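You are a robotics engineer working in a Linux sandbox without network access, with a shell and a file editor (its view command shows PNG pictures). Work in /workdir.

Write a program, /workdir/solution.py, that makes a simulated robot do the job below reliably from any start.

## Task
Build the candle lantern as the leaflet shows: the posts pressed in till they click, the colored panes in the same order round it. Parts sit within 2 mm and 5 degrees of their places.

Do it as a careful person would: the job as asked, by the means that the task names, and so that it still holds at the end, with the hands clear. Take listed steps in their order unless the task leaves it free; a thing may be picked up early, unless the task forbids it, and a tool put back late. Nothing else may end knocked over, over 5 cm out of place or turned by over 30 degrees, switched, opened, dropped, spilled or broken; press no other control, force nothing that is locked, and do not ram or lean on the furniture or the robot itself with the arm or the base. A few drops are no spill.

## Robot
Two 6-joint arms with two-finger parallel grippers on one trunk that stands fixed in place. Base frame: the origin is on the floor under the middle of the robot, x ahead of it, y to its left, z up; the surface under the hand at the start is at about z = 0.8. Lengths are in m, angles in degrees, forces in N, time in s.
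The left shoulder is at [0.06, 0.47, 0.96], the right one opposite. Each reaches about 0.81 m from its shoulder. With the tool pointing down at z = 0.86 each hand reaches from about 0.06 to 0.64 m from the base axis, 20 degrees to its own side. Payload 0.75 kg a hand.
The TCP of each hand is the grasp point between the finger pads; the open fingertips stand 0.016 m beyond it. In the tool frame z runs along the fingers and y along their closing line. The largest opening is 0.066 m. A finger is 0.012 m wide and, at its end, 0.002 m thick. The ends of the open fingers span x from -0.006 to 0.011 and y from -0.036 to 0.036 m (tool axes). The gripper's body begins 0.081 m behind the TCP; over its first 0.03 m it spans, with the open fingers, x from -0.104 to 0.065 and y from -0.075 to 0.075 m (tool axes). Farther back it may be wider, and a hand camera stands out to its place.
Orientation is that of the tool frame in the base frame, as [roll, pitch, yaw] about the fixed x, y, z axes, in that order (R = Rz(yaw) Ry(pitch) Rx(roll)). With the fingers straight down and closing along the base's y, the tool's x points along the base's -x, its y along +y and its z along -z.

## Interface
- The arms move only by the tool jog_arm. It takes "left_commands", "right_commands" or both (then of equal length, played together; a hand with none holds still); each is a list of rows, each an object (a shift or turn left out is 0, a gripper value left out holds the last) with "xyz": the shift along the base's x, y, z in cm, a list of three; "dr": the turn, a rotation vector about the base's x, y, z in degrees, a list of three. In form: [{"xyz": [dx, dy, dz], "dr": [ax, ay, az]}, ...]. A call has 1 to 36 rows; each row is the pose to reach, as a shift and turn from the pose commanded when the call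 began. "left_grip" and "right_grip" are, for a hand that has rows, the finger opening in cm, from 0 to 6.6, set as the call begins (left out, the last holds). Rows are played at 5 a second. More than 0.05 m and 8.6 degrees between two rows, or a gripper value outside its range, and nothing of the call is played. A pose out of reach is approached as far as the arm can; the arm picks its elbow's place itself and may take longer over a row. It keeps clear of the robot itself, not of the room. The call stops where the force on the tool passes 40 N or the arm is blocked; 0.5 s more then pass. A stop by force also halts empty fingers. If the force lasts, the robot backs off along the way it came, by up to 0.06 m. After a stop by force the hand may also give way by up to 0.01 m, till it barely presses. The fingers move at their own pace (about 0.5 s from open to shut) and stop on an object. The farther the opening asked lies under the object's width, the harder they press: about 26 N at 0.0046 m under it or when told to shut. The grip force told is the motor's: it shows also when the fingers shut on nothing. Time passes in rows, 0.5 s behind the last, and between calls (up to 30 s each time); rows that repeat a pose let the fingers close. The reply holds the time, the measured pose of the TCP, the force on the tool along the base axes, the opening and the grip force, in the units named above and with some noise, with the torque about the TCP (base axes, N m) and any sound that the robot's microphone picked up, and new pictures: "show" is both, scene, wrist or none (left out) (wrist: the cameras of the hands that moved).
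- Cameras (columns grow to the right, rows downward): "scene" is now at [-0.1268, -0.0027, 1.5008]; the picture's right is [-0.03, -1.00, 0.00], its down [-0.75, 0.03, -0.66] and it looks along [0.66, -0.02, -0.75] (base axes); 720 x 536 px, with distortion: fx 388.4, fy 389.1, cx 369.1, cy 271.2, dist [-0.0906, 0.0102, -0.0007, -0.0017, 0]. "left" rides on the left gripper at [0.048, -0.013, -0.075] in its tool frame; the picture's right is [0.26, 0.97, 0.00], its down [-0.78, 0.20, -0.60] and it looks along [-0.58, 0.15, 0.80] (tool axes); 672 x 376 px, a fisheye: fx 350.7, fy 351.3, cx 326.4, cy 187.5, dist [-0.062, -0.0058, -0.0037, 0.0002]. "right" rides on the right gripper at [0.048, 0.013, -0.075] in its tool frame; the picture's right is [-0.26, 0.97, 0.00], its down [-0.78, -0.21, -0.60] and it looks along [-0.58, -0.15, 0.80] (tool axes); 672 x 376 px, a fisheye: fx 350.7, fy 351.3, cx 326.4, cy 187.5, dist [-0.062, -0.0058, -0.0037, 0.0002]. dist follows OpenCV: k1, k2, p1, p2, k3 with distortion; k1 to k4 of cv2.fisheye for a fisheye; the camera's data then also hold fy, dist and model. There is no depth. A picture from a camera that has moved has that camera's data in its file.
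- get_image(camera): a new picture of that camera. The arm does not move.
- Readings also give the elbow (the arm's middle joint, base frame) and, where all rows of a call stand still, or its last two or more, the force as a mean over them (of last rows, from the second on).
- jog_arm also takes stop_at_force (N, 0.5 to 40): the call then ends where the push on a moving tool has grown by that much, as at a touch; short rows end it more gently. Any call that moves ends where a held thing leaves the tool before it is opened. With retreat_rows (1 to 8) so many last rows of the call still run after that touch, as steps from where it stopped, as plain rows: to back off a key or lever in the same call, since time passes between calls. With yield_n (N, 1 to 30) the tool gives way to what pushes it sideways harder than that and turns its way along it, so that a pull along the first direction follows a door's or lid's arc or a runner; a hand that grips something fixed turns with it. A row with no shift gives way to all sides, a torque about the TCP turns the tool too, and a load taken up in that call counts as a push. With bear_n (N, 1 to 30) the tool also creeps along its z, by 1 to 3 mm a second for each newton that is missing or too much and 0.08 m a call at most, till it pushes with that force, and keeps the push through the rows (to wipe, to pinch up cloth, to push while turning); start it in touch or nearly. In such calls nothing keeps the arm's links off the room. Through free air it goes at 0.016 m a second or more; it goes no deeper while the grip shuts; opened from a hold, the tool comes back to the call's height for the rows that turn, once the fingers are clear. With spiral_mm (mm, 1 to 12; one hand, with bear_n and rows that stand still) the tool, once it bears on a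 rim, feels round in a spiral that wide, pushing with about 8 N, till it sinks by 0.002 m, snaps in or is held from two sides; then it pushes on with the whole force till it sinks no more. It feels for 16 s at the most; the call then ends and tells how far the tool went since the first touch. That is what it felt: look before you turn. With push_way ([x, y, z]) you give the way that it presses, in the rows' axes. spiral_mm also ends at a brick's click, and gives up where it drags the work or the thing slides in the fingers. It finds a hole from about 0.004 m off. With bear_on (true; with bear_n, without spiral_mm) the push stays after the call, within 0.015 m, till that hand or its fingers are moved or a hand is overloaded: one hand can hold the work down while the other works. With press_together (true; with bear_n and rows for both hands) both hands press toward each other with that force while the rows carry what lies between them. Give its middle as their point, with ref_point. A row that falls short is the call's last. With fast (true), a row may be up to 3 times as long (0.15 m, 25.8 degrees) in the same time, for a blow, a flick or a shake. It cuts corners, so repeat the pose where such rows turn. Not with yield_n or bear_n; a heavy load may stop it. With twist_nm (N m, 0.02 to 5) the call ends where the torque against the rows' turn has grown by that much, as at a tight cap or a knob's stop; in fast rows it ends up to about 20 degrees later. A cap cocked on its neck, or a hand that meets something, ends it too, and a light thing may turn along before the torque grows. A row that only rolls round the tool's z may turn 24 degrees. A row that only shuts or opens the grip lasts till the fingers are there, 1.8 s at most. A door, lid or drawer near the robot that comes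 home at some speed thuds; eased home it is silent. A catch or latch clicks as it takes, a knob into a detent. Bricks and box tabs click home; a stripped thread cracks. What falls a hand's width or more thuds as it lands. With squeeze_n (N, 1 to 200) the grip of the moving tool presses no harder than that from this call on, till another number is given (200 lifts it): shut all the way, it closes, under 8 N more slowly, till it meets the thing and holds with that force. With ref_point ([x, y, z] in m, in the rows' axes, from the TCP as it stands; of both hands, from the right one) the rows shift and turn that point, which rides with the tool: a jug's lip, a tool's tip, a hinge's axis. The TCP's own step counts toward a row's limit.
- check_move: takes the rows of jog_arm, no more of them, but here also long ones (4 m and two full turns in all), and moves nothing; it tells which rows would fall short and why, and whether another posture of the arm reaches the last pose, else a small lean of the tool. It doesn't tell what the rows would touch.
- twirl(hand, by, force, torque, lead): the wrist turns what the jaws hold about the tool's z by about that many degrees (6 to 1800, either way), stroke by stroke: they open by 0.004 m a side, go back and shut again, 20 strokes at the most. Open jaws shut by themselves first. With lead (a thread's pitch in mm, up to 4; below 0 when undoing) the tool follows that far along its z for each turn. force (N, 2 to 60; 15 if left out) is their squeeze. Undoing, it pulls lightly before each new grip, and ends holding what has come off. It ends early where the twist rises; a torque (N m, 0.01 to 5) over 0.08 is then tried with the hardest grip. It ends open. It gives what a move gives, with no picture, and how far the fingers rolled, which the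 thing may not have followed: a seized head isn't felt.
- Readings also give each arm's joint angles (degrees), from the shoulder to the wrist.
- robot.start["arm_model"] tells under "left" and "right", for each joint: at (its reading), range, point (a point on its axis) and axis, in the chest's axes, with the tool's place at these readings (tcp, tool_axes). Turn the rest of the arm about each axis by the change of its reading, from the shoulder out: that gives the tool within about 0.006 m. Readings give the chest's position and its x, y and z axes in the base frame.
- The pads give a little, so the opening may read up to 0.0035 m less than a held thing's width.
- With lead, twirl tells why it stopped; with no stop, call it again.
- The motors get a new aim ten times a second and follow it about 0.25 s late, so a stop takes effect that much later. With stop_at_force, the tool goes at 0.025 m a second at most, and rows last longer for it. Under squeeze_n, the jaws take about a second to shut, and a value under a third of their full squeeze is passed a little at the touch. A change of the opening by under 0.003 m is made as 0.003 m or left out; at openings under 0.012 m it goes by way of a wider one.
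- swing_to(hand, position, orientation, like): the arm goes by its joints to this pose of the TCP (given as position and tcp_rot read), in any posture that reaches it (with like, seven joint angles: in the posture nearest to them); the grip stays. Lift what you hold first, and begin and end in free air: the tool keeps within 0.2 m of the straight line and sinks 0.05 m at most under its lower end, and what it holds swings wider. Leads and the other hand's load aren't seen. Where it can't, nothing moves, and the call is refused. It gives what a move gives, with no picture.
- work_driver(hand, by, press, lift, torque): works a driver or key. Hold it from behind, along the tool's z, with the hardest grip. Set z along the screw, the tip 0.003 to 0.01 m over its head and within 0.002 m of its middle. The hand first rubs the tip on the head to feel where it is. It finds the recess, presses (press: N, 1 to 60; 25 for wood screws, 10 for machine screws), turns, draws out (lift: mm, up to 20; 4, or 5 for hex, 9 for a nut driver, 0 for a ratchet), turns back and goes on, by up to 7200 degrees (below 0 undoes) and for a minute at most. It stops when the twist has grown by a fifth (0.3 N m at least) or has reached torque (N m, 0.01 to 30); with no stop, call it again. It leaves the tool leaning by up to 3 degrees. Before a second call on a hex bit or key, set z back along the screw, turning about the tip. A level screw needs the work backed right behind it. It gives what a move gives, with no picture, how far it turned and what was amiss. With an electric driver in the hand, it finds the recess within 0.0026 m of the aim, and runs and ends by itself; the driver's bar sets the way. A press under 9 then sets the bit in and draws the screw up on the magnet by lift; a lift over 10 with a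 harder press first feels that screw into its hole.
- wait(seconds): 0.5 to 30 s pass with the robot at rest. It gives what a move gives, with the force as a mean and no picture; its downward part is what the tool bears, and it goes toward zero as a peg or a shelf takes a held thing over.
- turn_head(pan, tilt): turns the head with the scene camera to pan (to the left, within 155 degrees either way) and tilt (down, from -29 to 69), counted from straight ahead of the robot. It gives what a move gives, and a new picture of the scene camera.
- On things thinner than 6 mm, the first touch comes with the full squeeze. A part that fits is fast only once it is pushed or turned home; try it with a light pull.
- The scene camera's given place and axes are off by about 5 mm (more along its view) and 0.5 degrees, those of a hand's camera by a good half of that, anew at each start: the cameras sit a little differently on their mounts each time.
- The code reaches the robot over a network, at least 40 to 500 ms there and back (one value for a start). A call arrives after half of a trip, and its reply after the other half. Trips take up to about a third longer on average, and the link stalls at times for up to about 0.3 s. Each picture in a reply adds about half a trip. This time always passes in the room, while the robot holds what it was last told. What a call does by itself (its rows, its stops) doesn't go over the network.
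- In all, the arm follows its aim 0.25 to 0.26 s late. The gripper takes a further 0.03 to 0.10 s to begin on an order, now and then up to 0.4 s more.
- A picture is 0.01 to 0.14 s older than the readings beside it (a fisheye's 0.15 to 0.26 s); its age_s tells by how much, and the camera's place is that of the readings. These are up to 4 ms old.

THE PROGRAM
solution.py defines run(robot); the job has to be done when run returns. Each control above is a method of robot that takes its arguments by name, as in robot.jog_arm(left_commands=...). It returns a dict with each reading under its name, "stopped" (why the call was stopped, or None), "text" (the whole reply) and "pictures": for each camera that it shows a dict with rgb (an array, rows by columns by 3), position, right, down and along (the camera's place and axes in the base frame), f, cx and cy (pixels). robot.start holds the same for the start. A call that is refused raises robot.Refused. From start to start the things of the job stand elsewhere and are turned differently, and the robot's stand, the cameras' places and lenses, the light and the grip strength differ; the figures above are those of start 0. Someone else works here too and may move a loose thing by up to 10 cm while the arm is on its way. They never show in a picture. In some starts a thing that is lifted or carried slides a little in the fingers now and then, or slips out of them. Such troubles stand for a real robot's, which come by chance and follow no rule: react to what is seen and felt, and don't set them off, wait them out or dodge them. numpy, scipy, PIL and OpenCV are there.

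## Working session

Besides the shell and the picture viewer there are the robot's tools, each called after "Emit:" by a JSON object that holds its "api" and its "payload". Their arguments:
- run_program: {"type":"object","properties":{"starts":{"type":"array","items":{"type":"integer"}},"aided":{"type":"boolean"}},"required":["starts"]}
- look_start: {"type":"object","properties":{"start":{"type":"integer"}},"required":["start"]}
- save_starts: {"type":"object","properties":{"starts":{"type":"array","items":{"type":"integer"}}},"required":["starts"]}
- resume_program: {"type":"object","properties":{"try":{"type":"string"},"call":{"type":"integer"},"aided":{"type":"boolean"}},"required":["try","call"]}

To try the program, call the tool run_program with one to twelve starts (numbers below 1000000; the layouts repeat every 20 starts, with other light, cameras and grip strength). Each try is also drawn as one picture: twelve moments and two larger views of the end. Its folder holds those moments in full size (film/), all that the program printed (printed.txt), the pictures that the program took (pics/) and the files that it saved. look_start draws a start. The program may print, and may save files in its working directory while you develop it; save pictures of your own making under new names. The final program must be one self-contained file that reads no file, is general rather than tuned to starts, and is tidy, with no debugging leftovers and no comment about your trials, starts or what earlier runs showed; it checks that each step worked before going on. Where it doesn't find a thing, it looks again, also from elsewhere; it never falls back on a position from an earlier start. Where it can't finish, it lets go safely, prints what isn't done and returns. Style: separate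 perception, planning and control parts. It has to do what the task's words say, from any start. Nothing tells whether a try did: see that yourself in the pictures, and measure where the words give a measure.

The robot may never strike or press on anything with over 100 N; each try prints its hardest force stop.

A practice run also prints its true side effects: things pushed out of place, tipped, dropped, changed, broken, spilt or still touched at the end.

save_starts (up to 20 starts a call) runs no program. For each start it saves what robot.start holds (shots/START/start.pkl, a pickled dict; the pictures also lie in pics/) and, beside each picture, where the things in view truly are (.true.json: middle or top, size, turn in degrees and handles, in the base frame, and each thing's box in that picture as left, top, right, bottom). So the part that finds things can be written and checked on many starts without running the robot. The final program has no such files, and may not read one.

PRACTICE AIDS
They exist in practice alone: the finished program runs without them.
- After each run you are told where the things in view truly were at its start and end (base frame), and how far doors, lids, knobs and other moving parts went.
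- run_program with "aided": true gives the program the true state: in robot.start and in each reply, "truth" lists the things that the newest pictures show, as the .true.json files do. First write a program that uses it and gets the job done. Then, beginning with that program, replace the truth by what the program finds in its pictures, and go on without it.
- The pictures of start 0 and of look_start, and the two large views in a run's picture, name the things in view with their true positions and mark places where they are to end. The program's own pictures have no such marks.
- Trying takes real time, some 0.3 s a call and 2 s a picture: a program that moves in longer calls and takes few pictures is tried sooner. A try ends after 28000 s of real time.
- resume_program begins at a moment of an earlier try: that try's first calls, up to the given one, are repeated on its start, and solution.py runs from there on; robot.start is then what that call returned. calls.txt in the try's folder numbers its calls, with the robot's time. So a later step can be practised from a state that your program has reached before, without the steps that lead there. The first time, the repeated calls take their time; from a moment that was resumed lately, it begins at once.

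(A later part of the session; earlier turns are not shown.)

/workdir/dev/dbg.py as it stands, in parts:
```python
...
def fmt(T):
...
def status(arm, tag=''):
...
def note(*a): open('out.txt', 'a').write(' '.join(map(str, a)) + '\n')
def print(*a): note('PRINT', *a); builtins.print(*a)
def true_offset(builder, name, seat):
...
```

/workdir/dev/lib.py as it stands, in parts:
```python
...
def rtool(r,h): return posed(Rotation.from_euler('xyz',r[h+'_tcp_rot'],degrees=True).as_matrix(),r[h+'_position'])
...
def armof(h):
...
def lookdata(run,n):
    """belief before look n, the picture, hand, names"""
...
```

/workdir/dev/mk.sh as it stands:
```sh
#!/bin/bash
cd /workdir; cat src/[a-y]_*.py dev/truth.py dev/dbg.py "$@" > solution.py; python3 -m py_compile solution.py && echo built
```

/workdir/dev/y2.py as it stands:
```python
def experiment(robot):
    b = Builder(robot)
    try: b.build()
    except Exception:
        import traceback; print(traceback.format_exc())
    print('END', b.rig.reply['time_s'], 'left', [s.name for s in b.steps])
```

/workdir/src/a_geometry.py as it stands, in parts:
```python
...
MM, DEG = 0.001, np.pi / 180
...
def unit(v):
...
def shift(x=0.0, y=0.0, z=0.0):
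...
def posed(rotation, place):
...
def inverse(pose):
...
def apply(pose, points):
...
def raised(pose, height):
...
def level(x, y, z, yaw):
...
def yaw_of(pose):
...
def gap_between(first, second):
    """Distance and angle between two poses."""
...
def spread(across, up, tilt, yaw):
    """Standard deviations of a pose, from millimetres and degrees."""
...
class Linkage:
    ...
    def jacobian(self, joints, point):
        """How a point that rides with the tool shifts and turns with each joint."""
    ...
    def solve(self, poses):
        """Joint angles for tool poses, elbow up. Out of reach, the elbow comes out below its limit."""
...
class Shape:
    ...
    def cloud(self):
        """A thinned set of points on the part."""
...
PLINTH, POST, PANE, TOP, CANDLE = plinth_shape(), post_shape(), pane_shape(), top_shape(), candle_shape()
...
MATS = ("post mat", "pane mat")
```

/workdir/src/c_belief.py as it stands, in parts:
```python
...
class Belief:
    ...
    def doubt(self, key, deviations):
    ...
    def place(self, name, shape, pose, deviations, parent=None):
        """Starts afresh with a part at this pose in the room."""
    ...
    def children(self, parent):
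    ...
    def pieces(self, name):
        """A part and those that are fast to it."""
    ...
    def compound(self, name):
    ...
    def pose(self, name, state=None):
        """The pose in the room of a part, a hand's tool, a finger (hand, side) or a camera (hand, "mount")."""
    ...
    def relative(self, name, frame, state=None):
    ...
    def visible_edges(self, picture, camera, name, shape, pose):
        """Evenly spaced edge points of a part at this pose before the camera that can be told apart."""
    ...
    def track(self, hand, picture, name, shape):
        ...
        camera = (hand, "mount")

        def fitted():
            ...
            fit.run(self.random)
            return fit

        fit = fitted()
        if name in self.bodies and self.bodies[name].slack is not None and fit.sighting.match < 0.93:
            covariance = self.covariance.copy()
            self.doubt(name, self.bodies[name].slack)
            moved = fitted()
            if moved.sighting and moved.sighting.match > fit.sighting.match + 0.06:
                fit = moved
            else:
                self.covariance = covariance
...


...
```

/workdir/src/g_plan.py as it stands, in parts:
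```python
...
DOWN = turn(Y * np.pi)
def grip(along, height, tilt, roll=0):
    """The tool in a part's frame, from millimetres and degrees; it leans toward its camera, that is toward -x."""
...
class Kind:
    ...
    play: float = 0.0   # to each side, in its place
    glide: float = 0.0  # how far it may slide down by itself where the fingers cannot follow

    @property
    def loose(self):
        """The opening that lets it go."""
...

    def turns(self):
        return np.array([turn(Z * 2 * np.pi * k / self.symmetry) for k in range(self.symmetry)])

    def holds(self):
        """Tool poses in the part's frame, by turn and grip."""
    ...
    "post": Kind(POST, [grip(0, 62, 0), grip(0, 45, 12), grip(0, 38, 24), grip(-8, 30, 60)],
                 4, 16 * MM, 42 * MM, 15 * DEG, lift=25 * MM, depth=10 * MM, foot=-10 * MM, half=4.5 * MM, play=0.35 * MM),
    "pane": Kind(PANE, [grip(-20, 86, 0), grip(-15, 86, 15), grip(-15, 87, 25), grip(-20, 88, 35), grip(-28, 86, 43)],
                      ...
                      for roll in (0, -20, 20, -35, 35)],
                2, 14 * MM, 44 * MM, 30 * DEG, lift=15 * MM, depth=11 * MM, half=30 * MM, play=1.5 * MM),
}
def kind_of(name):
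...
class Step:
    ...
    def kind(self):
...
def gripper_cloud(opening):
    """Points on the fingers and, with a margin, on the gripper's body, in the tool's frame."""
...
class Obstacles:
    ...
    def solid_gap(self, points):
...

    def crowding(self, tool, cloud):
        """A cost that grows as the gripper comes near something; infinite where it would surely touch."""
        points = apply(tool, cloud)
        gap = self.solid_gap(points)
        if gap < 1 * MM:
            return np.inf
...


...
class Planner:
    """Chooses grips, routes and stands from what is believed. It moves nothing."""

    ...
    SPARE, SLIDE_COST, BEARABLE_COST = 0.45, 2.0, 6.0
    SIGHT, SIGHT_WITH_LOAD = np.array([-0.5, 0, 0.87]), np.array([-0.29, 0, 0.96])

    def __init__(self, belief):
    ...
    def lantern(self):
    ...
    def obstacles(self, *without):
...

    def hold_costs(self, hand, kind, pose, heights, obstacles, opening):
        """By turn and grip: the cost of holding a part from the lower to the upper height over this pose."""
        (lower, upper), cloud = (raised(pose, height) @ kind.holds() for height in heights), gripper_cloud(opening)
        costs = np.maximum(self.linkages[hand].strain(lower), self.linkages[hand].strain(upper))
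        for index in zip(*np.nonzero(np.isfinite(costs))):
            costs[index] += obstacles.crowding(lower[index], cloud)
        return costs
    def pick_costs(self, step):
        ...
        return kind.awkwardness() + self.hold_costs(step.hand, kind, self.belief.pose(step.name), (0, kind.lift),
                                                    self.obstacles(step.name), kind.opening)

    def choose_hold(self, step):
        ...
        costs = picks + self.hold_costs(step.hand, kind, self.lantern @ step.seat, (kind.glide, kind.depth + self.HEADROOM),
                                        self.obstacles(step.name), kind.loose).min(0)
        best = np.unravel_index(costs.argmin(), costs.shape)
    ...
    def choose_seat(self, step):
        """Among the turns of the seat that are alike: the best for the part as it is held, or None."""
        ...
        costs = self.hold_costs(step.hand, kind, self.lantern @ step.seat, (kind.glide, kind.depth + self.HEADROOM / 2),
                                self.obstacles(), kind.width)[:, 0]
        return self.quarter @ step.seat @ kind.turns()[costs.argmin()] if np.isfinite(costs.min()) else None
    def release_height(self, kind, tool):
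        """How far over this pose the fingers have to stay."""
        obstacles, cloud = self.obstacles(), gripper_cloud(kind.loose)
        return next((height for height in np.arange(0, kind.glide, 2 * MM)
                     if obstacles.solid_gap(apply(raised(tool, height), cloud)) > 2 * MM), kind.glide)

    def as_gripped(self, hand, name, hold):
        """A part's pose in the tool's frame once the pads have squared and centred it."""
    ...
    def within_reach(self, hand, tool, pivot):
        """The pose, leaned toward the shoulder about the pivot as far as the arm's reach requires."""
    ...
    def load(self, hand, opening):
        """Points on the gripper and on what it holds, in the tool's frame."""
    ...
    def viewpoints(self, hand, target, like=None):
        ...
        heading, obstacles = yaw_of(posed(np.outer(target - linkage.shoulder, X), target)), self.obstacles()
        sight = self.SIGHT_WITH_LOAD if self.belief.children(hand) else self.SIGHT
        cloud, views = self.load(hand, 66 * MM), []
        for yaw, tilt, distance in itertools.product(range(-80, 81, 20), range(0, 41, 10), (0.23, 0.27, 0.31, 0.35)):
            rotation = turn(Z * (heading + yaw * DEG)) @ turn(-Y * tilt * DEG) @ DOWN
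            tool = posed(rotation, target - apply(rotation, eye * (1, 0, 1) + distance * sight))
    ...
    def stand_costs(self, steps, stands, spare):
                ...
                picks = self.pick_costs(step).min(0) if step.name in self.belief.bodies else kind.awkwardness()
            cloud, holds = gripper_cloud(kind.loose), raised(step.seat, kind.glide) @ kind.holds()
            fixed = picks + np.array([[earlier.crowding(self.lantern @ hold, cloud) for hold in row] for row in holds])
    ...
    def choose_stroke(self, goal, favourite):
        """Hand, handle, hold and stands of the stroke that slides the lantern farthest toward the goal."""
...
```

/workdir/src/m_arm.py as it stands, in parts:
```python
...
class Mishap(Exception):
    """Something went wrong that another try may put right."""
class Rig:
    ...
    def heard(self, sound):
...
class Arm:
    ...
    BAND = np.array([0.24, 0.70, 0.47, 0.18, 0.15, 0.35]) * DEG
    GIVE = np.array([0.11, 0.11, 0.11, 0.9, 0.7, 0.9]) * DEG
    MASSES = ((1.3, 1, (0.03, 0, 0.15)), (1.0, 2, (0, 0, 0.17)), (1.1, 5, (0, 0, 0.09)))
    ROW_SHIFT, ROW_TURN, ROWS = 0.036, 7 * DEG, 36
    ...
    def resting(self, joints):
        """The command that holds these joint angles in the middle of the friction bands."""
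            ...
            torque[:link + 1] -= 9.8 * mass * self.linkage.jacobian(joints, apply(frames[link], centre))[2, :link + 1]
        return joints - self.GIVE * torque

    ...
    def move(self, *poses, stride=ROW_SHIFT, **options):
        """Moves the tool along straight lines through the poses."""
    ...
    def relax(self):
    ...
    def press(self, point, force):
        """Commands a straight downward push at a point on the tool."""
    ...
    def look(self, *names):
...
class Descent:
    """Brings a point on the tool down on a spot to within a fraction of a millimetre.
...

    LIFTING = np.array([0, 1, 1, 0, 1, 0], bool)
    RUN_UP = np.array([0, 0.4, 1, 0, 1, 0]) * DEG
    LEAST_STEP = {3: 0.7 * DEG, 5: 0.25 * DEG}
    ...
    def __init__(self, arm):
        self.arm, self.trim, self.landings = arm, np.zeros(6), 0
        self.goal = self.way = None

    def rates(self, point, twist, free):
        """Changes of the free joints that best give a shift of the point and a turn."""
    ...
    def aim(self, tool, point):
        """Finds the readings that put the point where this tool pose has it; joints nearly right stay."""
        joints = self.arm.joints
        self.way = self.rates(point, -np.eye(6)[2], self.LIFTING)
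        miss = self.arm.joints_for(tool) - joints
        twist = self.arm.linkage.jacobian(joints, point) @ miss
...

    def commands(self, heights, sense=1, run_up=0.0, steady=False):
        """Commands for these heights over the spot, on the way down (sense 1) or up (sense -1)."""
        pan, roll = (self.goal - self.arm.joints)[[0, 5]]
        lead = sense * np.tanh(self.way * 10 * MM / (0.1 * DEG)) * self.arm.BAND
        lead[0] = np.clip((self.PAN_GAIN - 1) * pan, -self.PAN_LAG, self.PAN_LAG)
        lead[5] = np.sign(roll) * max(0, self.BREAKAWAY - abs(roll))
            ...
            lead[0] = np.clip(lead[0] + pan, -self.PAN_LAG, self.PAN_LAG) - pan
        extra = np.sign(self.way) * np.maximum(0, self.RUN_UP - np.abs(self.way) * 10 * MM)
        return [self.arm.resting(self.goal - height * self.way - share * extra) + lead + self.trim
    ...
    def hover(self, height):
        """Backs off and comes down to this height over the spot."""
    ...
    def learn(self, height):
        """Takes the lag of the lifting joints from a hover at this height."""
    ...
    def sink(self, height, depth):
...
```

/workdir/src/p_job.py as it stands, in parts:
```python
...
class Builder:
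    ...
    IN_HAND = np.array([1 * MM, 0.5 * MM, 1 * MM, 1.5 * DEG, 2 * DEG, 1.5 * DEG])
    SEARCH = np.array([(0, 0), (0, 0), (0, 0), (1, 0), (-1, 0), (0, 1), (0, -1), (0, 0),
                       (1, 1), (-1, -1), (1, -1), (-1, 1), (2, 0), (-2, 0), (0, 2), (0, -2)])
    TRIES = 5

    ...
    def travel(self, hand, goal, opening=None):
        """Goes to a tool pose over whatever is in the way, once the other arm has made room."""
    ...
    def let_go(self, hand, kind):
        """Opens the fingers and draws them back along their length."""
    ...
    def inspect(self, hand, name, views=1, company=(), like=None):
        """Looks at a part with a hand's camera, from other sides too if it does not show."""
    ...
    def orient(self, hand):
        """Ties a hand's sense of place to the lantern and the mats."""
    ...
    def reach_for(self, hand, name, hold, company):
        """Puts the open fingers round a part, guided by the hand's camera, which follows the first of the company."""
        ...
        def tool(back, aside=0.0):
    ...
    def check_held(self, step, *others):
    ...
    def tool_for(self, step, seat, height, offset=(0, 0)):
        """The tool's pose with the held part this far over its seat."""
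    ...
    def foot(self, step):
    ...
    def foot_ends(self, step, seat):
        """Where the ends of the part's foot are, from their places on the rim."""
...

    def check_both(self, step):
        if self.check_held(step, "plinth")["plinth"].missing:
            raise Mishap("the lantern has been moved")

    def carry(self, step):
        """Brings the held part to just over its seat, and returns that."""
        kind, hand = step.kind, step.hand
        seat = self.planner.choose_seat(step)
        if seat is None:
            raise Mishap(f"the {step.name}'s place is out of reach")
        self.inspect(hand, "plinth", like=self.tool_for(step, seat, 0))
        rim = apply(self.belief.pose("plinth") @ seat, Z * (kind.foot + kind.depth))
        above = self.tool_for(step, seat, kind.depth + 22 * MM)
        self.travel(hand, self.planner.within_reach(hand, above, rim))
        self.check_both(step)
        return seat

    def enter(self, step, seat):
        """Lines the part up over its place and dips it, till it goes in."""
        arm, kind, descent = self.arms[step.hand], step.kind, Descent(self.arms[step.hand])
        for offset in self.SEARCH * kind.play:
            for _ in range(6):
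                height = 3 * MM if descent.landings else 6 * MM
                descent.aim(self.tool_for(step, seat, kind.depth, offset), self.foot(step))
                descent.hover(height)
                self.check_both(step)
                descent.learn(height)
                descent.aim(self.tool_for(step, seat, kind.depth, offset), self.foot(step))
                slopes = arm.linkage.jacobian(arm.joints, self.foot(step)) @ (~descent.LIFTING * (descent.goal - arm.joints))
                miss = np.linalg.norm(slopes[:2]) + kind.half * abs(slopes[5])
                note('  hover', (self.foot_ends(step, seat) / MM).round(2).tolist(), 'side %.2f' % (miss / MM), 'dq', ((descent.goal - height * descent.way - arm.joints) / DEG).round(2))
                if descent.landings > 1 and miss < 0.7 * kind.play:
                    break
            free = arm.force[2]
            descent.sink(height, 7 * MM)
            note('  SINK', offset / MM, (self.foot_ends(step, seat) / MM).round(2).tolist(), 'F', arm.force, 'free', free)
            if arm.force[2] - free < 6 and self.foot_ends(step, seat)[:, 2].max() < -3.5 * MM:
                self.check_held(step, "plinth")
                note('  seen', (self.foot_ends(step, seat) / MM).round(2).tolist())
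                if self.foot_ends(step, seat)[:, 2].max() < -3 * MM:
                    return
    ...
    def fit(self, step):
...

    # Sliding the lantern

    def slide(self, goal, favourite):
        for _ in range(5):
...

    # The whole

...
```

```bash
cd /workdir && python3 tmp/j.py runs/021_start6 425 452 | grep plinth | cut -c1-200; R=runs/021_start6; python3 dev/mont.py tmp/a.png 2 0.6 0 $R/ov_426_right.jpg $R/ov_428_right.jpg $R/ov_432_right.jpg $R/ov_451_right.jpg; tail -3 $R/out.txt
```

```text
426 plinth [ 435.84 -101.19  818.92    0.15   -0.16 -178.8 ] [('top', array([-6.41,  1.31, 50.22, -1.47,  0.25, -0.02]))]
428 plinth [ 435.79 -100.93  818.92    0.16   -0.16 -178.83] [('top', array([-6.42,  1.31, 50.17, -1.5 ,  0.25, -0.02]))]
430 plinth [ 440.29  -98.36  818.93    0.16   -0.16 -179.63] [('top', array([-6.42,  1.3 , 50.14, -1.51,  0.26, -0.01]))]
432 plinth [ 440.15  -98.46  818.93    0.16   -0.16 -179.55] [('top', array([-6.42,  1.29, 50.13, -1.52,  0.26, -0.01]))]
435 plinth [ 439.76  -98.49  818.93    0.16   -0.16 -179.61] [('top', array([-6.42,  1.28, 50.12, -1.52,  0.25, -0.  ]))]
438 plinth [ 439.76  -98.49  818.93    0.16   -0.16 -179.61] [('top', array([-5.99,  0.96, 49.9 , -1.2 ,  0.85,  0.04]))]
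441 plinth [ 439.76  -98.49  818.93    0.16   -0.16 -179.61] [('top', array([-5.68,  0.68, 49.76, -0.89,  1.47,  0.07]))]
444 plinth [ 436.93  -99.27  818.94    0.16   -0.17 -179.65] [('top', array([-4.98,  0.08, 49.46, -0.2 ,  2.23,  0.03]))]
446 plinth [ 436.69  -99.87  818.94    0.16   -0.17 -179.32] [('top', array([-4.39, -0.14, 49.05,  0.06,  2.88, -0.01]))]
451 plinth [ 437.02  -99.62  818.94    0.16   -0.17 -179.47] []
  look 451 right plinth:21/0.95 top:287/0.93
RESULT top Sighting(points=287, match=0.9337979094076655) [-1.68  0.77 -0.21] mm [ 0.1 -0.3 -2.6] deg ('true', [0.436, -0.099, 0.947], -180.0, 0, ('rel', [0.0, 0.0, 100.5]))
PRINT END 964.4 left []
```

View /workdir/tmp/a.png

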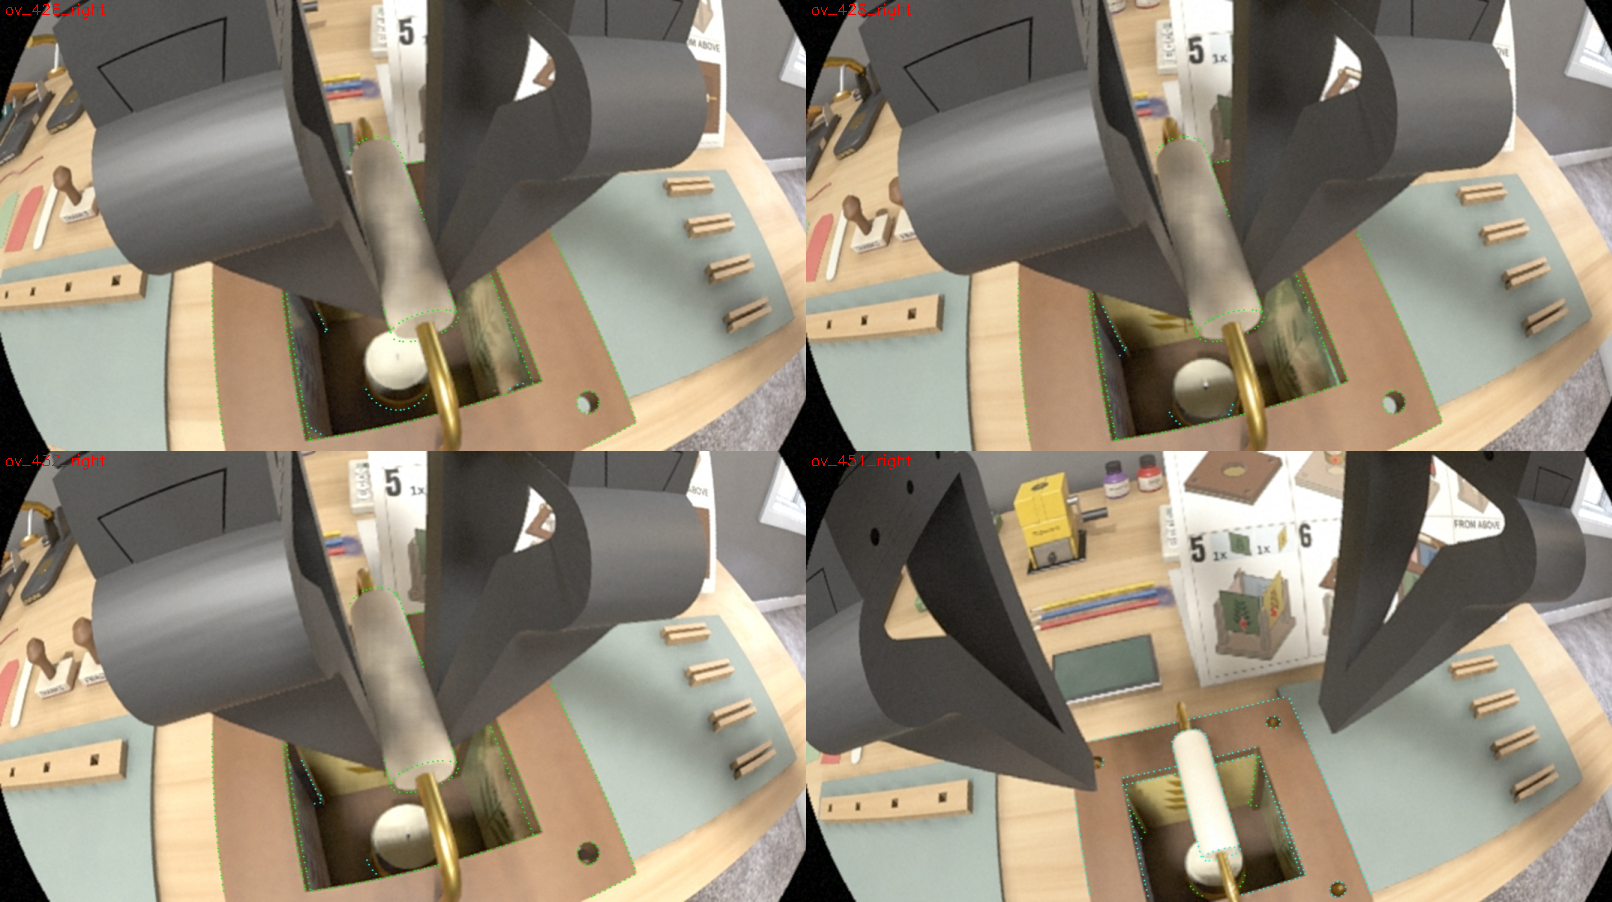

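```bash
cd /workdir && cat > tmp/v.py <<'E'
exec(open('/workdir/dev/lib.py').read())
for run,n in (('runs/021_start6',426),('runs/021_start12',290)):
  B,pic,h,names=lookdata(run,n); P=Planner(B); K=B.linkages[h]
  R=posed(B.pose(h),(0,0,0)); eye=B.mounts[h][:3,3]
  target=apply(B.pose('plinth'),B.compound('plinth').cloud().mean(0)); print(target)
  tool0=B.pose(h); pl=B.pose('plinth')
  for dist in (.27,.33):
   for sx in (-.5,-.35,-.2):
    row=[]
    for sy in (-.7,-.6,-.5,-.4,0,.4,.5,.6,.7):
        s=np.array([sx,sy,np.sqrt(1-sx*sx-sy*sy)])
        want=apply(tool0,eye*(1,0,1)+dist*s)
        B.place('plinth',PLINTH,shift(*(want-target))@pl,spread(1,1,1,1))
        T=B.relative('plinth',(h,'mount')); row.append(len(B.visible_edges(pic,(h,'mount'),'plinth',B.compound('plinth'),T)[0]))
    print(dist,sx,row)
E
python3 tmp/v.py
```

```text
[ 0.44 -0.1   0.85]
0.27 -0.5 [195, 182, 114, 140, 153, 128, 144, 307, 279]
0.27 -0.35 [247, 166, 120, 138, 62, 87, 105, 128, 165]
0.27 -0.2 [305, 200, 202, 176, 35, 87, 44, 65, 169]
0.33 -0.5 [108, 137, 68, 97, 108, 74, 140, 259, 217]
0.33 -0.35 [191, 132, 77, 126, 86, 95, 111, 144, 177]
0.33 -0.2 [258, 161, 70, 107, 38, 68, 26, 87, 138]
[0.35 0.03 0.85]
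0.27 -0.5 [242, 206, 151, 184, 80, 226, 313, 432, 359]
0.27 -0.35 [341, 269, 216, 216, 73, 163, 246, 290, 366]
0.27 -0.2 [329, 233, 203, 175, 33, 124, 108, 161, 244]
0.33 -0.5 [170, 145, 85, 131, 72, 151, 285, 356, 270]
0.33 -0.35 [291, 235, 159, 134, 94, 125, 222, 315, 320]
0.33 -0.2 [317, 212, 155, 130, 23, 86, 111, 117, 178]
```

```bash
cd /workdir && cp -r src src_v021 && python3 - <<'E'
import re
def sub(path, old, new, count=1):
    s=open(path).read(); assert s.count(old)>=1, (path, old); open(path,'w').write(s.replace(old,new,count))
g='src/g_plan.py'
sub(g,'''    glide: float = 0.0  # how far it may slide down by itself where the fingers cannot follow
''','''    glide: float = 0.0  # how far it may slide down by itself where the fingers cannot follow
    sights: tuple = ((-0.29, 0, 0.96),)  # ways in the tool's frame in which the camera sees past it
    covers: bool = False                 # over its place it hides the lantern
''')
sub(g,'''    def turns(self):''','''    def fingers(self):
        """Points on the gripper as it holds the part and as it lets go."""
        return np.vstack([gripper_cloud(self.width), gripper_cloud(self.loose)])

    def turns(self):''')
sub(g,'4, 16 * MM, 42 * MM, 15 * DEG, lift','4, 16 * MM, 42 * MM, 9 * DEG, lift')
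sub(g,'''half=30 * MM, play=1.5 * MM),''','''half=30 * MM, play=1.5 * MM,
                sights=((-0.48, 0.62, 0.62), (-0.2, -0.68, 0.7)), covers=True),''')
sub(g,'''    def crowding(self, tool, cloud):
        """A cost that grows as the gripper comes near something; infinite where it would surely touch."""
        points = apply(tool, cloud)
        gap = self.solid_gap(points)
        if gap < 1 * MM:''','''    def crowding(self, tool, cloud, least_gap=1 * MM):
        """A cost that grows as the gripper comes near something; infinite where it leaves less than the least gap."""
        points = apply(tool, cloud)
        gap = self.solid_gap(points)
        if gap < least_gap:''')
sub(g,'''    SIGHT, SIGHT_WITH_LOAD = np.array([-0.5, 0, 0.87]), np.array([-0.29, 0, 0.96])
''','''    FREE_SIGHTS = ((-0.5, 0, 0.87),)
''')
sub(g,'''    def hold_costs(self, hand, kind, pose, heights, obstacles, opening):
        """By turn and grip: the cost of holding a part from the lower to the upper height over this pose."""
        (lower, upper), cloud = (raised(pose, height) @ kind.holds() for height in heights), gripper_cloud(opening)
''','''    def hold_costs(self, hand, kind, pose, heights, obstacles, cloud, least_gap=1 * MM):
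        """By turn and grip: the cost of holding a part from the lower to the upper height over this pose."""
        lower, upper = (raised(pose, height) @ kind.holds() for height in heights)
''')
sub(g,'obstacles.crowding(lower[index], cloud)','obstacles.crowding(lower[index], cloud, least_gap)')
sub(g,'self.obstacles(step.name), kind.opening)','self.obstacles(step.name), gripper_cloud(kind.opening))')
sub(g,'self.obstacles(step.name), kind.loose).min(0)','self.obstacles(step.name), kind.fingers()).min(0)')
sub(g,'self.obstacles(), kind.width)[:, 0]','self.obstacles(), kind.fingers(), -5 * MM)[:, 0]')
sub(g,'''        obstacles, cloud = self.obstacles(), gripper_cloud(kind.loose)
        return next((height for height in np.arange(0, kind.glide, 2 * MM)
                     if obstacles.solid_gap(apply(raised(tool, height), cloud)) > 2 * MM), kind.glide)''',
'''        obstacles, cloud, highest = self.obstacles(), kind.fingers(), 1.4 * kind.glide
        return next((height for height in np.arange(0, highest, 2 * MM)
                     if obstacles.solid_gap(apply(raised(tool, height), cloud)) > 2 * MM), highest)''')
sub(g,'''        sight = self.SIGHT_WITH_LOAD if self.belief.children(hand) else self.SIGHT
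        cloud, views = self.load(hand, 66 * MM), []
        for yaw, tilt, distance in itertools.product(range(-80, 81, 20), range(0, 41, 10), (0.23, 0.27, 0.31, 0.35)):
''','''        sights = np.array(next((kind_of(name).sights for name in self.belief.children(hand)), self.FREE_SIGHTS))
        cloud, views = self.load(hand, 66 * MM), []
        for sight, yaw, tilt, distance in itertools.product(sights, range(-80, 81, 20), range(0, 41, 10),
                                                            (0.23, 0.27, 0.31, 0.35)):
''')
sub(g,'cloud, holds = gripper_cloud(kind.loose), raised','cloud, holds = kind.fingers(), raised')

c='src/c_belief.py'
sub(c,'''        if name in self.bodies and self.bodies[name].slack is not None and fit.sighting.match < 0.93:
            covariance = self.covariance.copy()
            self.doubt(name, self.bodies[name].slack)
            moved = fitted()
            if moved.sighting and moved.sighting.match > fit.sighting.match + 0.06:
''','''        if name in self.bodies and self.bodies[name].slack is not None and fit.sighting.match < 0.93:
            covariance = self.covariance.copy()
            self.doubt(name, self.bodies[name].slack)
            moved = fitted()
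            telling = moved.sighting.points >= 45 or self.bodies[name].parent == hand
            if telling and moved.sighting and moved.sighting.match > fit.sighting.match + 0.06:
''')

m='src/m_arm.py'
sub(m,'''    GIVE = np.array([0.11, 0.11, 0.11, 0.9, 0.7, 0.9]) * DEG
''','''    SAG = np.array([0.11, 0.11, 0.11, 0.9, 0.7, 0.9]) * DEG
    GIVE = np.array([0.22, 0.22, 0.26, 1.2, 1.0, 1.2]) * DEG
''')
sub(m,'return joints - self.GIVE * torque','return joints - self.SAG * torque')
sub(m,'''    LIFTING = np.array([0, 1, 1, 0, 1, 0], bool)
    RUN_UP = np.array([0, 0.4, 1, 0, 1, 0]) * DEG''','''    LIFTING = np.array([0, 1, 1, 0, 1, 0], bool)
    RUN_UP = np.array([0, 0.6, 1, 0, 1, 0]) * DEG''')
sub(m,'''        self.goal = self.way = None
''','''        self.goal = self.way = self.senses = None
''')
sub(m,'''        self.way = self.rates(point, -np.eye(6)[2], self.LIFTING)
''','''        self.way = self.LIFTING * self.rates(point, -np.eye(6)[2], np.ones(6, bool))
        if self.senses is None:
            self.senses = self.LIFTING * np.where(self.way * 10 * MM < -0.15 * DEG, -1, 1)
''')
sub(m,'''        lead = sense * np.tanh(self.way * 10 * MM / (0.1 * DEG)) * self.arm.BAND
''','''        lead = sense * self.senses * self.arm.BAND
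''')
sub(m,'''        extra = np.sign(self.way) * np.maximum(0, self.RUN_UP - np.abs(self.way) * 10 * MM)''','''        extra = self.senses * np.maximum(0, self.RUN_UP - self.senses * self.way * 10 * MM)''')
E
python3 - <<'E'
import pickle,numpy as np
exec(open('/workdir/dev/lib.py').read())
# stiffness from presses
for s in (1,6,11,12):
    L=pickle.load(open(f'/workdir/runs/021_start{s}/log.pkl','rb')); A=armof('left')
    ids=[int(l.split('#')[1].split()[0]) for l in open(f'/workdir/runs/021_start{s}/out.txt') if l.startswith('  press') and 'snap' not in l]
    rows=[]
    for i,C,r in commands(L,'left'):
        if i in ids:
            q=A.linkage.solve(rtool(r,'left')); J=A.linkage.jacobian(q,rtool(r,'left')[:3,3])
            tau=-J.T@np.r_[r['left_contact_force'],r['left_moment']]; rows.append(np.r_[(C[-1]-A.resting(q))/DEG,tau])
    R=np.array(rows); print(s,[np.polyfit(R[:,6+j],R[:,j],1).round(2).tolist() for j in range(6)])
E
```

```text
1 [[0.07, 0.03], [0.2, 0.47], [0.1, 0.89], [0.97, 0.09], [0.36, 0.01], [1.15, 0.01]]
6 [[0.01, 0.0], [0.14, 0.81], [0.01, 0.94], [0.96, -0.03], [0.14, 0.23], [-0.61, -0.02]]
11 [[0.03, -0.01], [0.13, 0.94], [0.07, 0.44], [1.36, 0.02], [0.2, 0.27], [-2.79, 0.06]]
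12 [[-0.02, 0.01], [0.22, 0.4], [0.1, 0.65], [0.04, -0.04], [0.11, 0.1], [-0.06, 0.01]]
```

```bash
cd /workdir && python3 - <<'E'
def sub(path, old, new, count=1):
    s=open(path).read(); assert s.count(old)>=1, (path, old); open(path,'w').write(s.replace(old,new,count))
def between(path,a,b,new):
    s=open(path).read(); i=s.index(a); j=s.index(b,i) if b else len(s); open(path,'w').write(s[:i]+new+s[j:])
p='src/p_job.py'
between(p,'    SEARCH = np.array','    TRIES = 5','''    DIPS = np.array([(0, 0), (0, 0), (-1, 0), (0, 0), (0, 1), (0, -1), (1, 0), (-1, 1), (-1, -1),
                     (-2, 0), (-2, 2), (-2, -2), (-3, 0), (0, 2), (0, -2), (2, 0)])
''')
between(p,'    def check_both','    # Sliding the lantern','''    def check_both(self, step):
        """Looks at the held part and, unless that hides it, at the lantern."""
        if step.kind.covers:
            self.check_held(step)
        elif self.check_held(step, "plinth")["plinth"].missing:
            raise Mishap("the lantern has been moved")

    def carry(self, step, seat):
        """Brings the held part past a view of the lantern to just over its seat."""
        kind, hand = step.kind, step.hand
        self.inspect(hand, "plinth", like=self.tool_for(step, seat, 0))
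        rim = apply(self.belief.pose("plinth") @ seat, Z * (kind.foot + kind.depth))
        above = self.tool_for(step, seat, kind.depth + 22 * MM)
        self.travel(hand, self.planner.within_reach(hand, above, rim))
        self.check_both(step)

    def line_up(self, step, seat, descent, offset):
        """Hovers over the rim till the joints that stick are right. Returns the height, or None if they are not."""
        kind = step.kind
        for _ in range(6):
            height = (9 * MM, 4 * MM, 3 * MM)[min(descent.landings, 2)]
            descent.aim(self.tool_for(step, seat, kind.depth, offset), self.foot(step))
            descent.hover(height)
            self.check_both(step)
            descent.learn(height)
            descent.aim(self.tool_for(step, seat, kind.depth, offset), self.foot(step))
            miss = descent.stuck_miss(self.foot(step), kind.half)
            note('  hover', (self.foot_ends(step, seat) / MM).round(2).tolist(), 'side %.2f' % (miss / MM), 'dq', ((descent.goal - height * descent.way - descent.arm.joints) / DEG).round(2))
            if descent.landings > 1 and miss < 0.7 * kind.play:
                break
        return height if miss < 2 * kind.play else None

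    def enter(self, step, seat):
        """Dips the part on its place, and round about it, till it goes in."""
        arm, kind, descent = self.arms[step.hand], step.kind, Descent(self.arms[step.hand])
        offsets = self.planner.dip_offsets(step, seat, self.DIPS)
        for offset in offsets:
            height = self.line_up(step, seat, descent, offset)
            if height is None:
                continue
            free = arm.force[2]
            descent.sink(height, 7 * MM)
            note('  SINK', offset / MM, (self.foot_ends(step, seat) / MM).round(2).tolist(), 'F', arm.force, 'free', free, 'q', arm.joints / DEG)
            if arm.force[2] - free < 6 and self.foot_ends(step, seat)[:, 2].max() < -3.5 * MM:
                self.check_both(step)
                note('  seen', (self.foot_ends(step, seat) / MM).round(2).tolist())
                if self.foot_ends(step, seat)[:, 2].max() < -3 * MM:
                    return
            self.belief.doubt("plinth", spread(0.7, 0, 0, 0.5))
            if kind.covers:
                self.carry(step, seat)
        raise Mishap(f"the {step.name} does not go in")

    def click(self, arm, point):
        """Presses ever harder at a point till there is a click, or till the fingers slide."""
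        start = arm.tool[2, 3]
        for force in range(8, 37, 4):
            if self.rig.heard("snap") or start - arm.tool[2, 3] > 9 * MM:
                break
            arm.press(point, force)
            status(arm, '  press %d z %.1f' % (force, (arm.tool[2, 3] - start) / MM))
        arm.relax()
        return self.rig.heard("snap")

    def fit(self, step):
        arm, kind, name = self.arms[step.hand], step.kind, step.name
        seat = self.planner.choose_seat(step)
        if seat is None:
            raise Mishap(f"the {step.name}'s place is out of reach")
        self.carry(step, seat)
        self.rig.sounds.clear()
        self.enter(step, seat)
        height = self.planner.release_height(kind, self.tool_for(step, seat, 0))
        arm.move(self.tool_for(step, seat, height), stride=max(2 * MM, kind.depth / 12))
        status(arm, 'lowered'); note((self.foot_ends(step, seat) / MM).round(2).tolist(), 'release', height)
        fast = name.endswith("post") and self.click(arm, self.foot(step))
        if name.endswith("post") and not fast:
            note('NO CLICK')
        self.belief.place(name, kind.shape, self.belief.pose("plinth") @ seat, spread(1, 2, 1, 2), "plinth")
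        self.belief.doubt("plinth", spread(1.5, 0, 0, 1))
        self.let_go(step.hand, kind)
        seen = arm.look(name, "plinth") if kind.covers else arm.look("plinth", name)
        note('RESULT', name, seen[name], fmt(inverse(seat) @ self.belief.relative(name, "plinth")), true_offset(self, name, seat))
        self.belief.place(name, kind.shape, self.belief.pose("plinth") @ seat, spread(0.3, 0.1, 0.1, 0.3) * (not fast), "plinth")

''')
between(p,'    def slide(self','    # The whole','''    def stroke(self, hand, name, hold, stands):
        """Takes the lantern by one of its parts and slides it through the stands."""
        arm = self.arms[hand]
        note('stroke', hand, name, fmt(hold @ DOWN), fmt(stands[0]), fmt(stands[-1]))
        self.orient(hand)
        self.reach_for(hand, name, hold, ["plinth"] + [name] * (name not in self.belief.pieces("plinth")))
        arm.grip(0)
        status(arm, 'gripped')
        held = inverse(self.planner.lantern) @ arm.tool

        def stand():
            pose = arm.tool @ inverse(held)
            return level(*pose[:2, 3], stands[-1][2, 3], yaw_of(pose))

        arm.move(*(stands[1:] @ held))
        status(arm, 'slid'); note(fmt(stand()))
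        arm.move(stands[-1] @ inverse(stand()) @ stands[-1] @ held)
        arm.relax()
        status(arm, 'slid more'); note(fmt(stand()))
        self.belief.place("plinth", PLINTH, stand() @ inverse(self.planner.quarter), spread(4, 0.5, 0.2, 4))
        self.let_go(hand, kind_of(name))
        self.inspect(hand, "plinth", 1, MATS)
        note('slid to', fmt(self.planner.lantern), 'goal', fmt(stands[-1]))

    def slide(self, goal, favourite):
        for _ in range(4):
            distance, angle = gap_between(self.planner.lantern, goal)
            stroke = self.planner.choose_stroke(goal, favourite) if distance > 12 * MM or angle > 7 * DEG else None
            if stroke is None:
                return
            self.stroke(*stroke)

''')
m='src/m_arm.py'
sub(m,'''    def commands(self, heights''','''    def stuck_miss(self, point, half):
        """How far the joints that stick keep the point, and the ends of an edge through it, from the goal."""
        twist = self.arm.linkage.jacobian(self.arm.joints, point) @ (~self.LIFTING * (self.goal - self.arm.joints))
        return np.linalg.norm(twist[:2]) + half * abs(twist[5])

    def commands(self, heights''')
g='src/g_plan.py'
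sub(g,'''    def as_gripped(''','''    def dip_offsets(self, step, seat, pattern):
        """A search pattern, given outward from the shoulder and across in units of the play, in the seat's frame."""
        outward = unit(apply(inverse(self.belief.pose("plinth") @ seat), self.linkages[step.hand].shoulder)[:2] * -1)
        offsets = step.kind.play * pattern @ np.array([outward, outward[::-1] * (-1, 1)])
        return offsets[np.linalg.norm(offsets, axis=1) < 2 * MM]

    def as_gripped(''')
E
dev/mk.sh dev/y2.py; (python3 dev/p3.py 0 1 2 3 4 5 6 7 8 9 > tmp/p3a.txt &  python3 dev/p3.py 10 11 12 13 14 15 16 17 18 19 > tmp/p3b.txt; wait); cat tmp/p3a.txt tmp/p3b.txt
```

```text
built
   0 [ lpl0 7 gap 10 ] ca:15 fi:0 se:0 th:0 fo:0 [ rfi0 9 gap 10 ] pi:0 bl:0 gr:15 ye:25 to:0 t 3.6
   1 ca:15 fi:0 se:0 th:0 fo:12 [ lth0 7 gap 9 ] pi:35^10 [ lse0 13 gap 8 ] bl:35^10 gr:43^20 [ lfo0 20 gap 7 ] ye:35^10 to:36 t 5.2
   2 ca:0 fi:12 se:0 th:0 fo:0 [ rse0 6 gap 6 ] pi:0 bl:0 gr:0 ye:15 to:0 t 5.5
   3 ca:15 fi:0 se:0 th:0 fo:0 [ rfo0 6 gap 9 ] pi:0 bl:15 gr:35^10 ye:35^10 to:20 t 4.6
   4 ca:15 fi:0 se:0 th:0 fo:0 [ rse0 8 gap 3 ] pi:15 bl:43^20 gr:15 ye:35^10 to:25 t 5.5
   5 ca:15 fi:0 se:0 th:0 fo:0 [ rth0 4 gap 10 ] pi:0 bl:0 gr:15 ye:25 to:0 t 5.5
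   6 [ lpl30 8 gap 9 ] ca:15 fi:12 se:0 [ rfi12 22 gap 7 ] rse0 2 gap 10 ] th:12 fo:0 [ rse0 9 gap 10 ] pi:0 bl:15 gr:0 ye:15 to:0 t 4.1
   7 [ lpl30 7 gap 10 ] ca:15 fi:12 se:12 th:12 [ rfi12 28 gap 8 ] rse0 4 gap 8 ] fo:0 [ rse0 10 gap 10 ] pi:15 bl:0 gr:15 ye:0 to:0 t 4.2
   8 ca:0 fi:0 se:0 th:0 fo:0 [ rth0 7 gap 12 ] pi:0 bl:15 gr:25 [ lse0 16 gap 7 ] ye:15 to:20 t 4.8
   9 [ lpl0 5 gap 12 ] ca:15 fi:12 se:0 th:0 fo:0 [ rse0 7 gap 12 ] pi:0 bl:0 gr:15 ye:15 to:0 t 3.5
   10 [ lpl0 5 gap 0 ] ca:0 fi:12 se:12 th:0 [ lth0 25 gap 7 ] fo:0 [ lfo0 8 gap 8 ] pi:25 bl:25 gr:43^20 [ rpi35 16 gap 7 ] ye:25 to:25 t 4.7
   11 [ lpl0 4 gap 11 ] ca:0 fi:24 se:0 th:0 fo:0 pi:0 bl:0 gr:15 ye:25 to:0 t 3.9
   12 ca:0 fi:0 se:0 th:0 fo:0 [ rse0 7 gap -5 [-5.  9.  8. 11. 11. 12. 17.]] pi:0 bl:43^20 gr:15 ye:25 to:20 t 4.9
   13 [ lpl0 9 gap -4 [-4.  9. 11.  9. 11.  9. 11.  9. 12.]] ca:15 fi:0 se:0 th:0 fo:12 [ rth12 12 gap 12 ] pi:0 bl:0 gr:35^10 ye:35^10 to:15 t 4.8
   14 ca:30 fi:12 se:12 [ rfi0 26 gap -8 [-8. 11. 11.  8. 10.  9.  8.  9. 10. 17. 19. 14.  9. 10. 11.  9.  8.  8.  9. 11.  9.  9. 14. 19. 25. 28.]] rse0 7 gap 10 ] th:12 fo:12 [ rfo0 7 gap 8 ] pi:0 bl:15 gr:0 ye:15 to:0 t 4.4
   15 ca:0 fi:0 se:0 th:0 fo:0 [ lfo0 9 gap 10 ] pi:43^20 bl:15 gr:43^20 ye:15 to:30 t 4.6
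   16 ca:15 fi:12 se:0 th:0 fo:0 [ rse0 7 gap 9 ] pi:0 bl:15 gr:35^10 ye:35^10 to:20 t 4.6
   17 [ lpl0 5 gap 10 ] ca:0 fi:0 se:0 th:0 fo:12 [ lfi0 8 gap 10 ] pi:25 [ lfi0 17 gap 8 ] bl:43^20 gr:25 ye:35^10 to:36 t 4.2
   18 ca:0 fi:0 se:0 th:0 fo:0 [ rfi0 6 gap 8 ] pi:15 bl:15 gr:43^20 ye:43^20 to:25 t 4.1
   19 [ lpl0 6 gap 11 ] ca:0 [ lca0 2 gap 11 ] fi:0 se:12 th:0 fo:0 [ lth0 8 gap 8 ] pi:35^10 [ lth0 11 gap 8 ] bl:43^20 gr:43^20 [ lfi12 21 gap 7 ] ye:35^10 to:38 t 4.5
```

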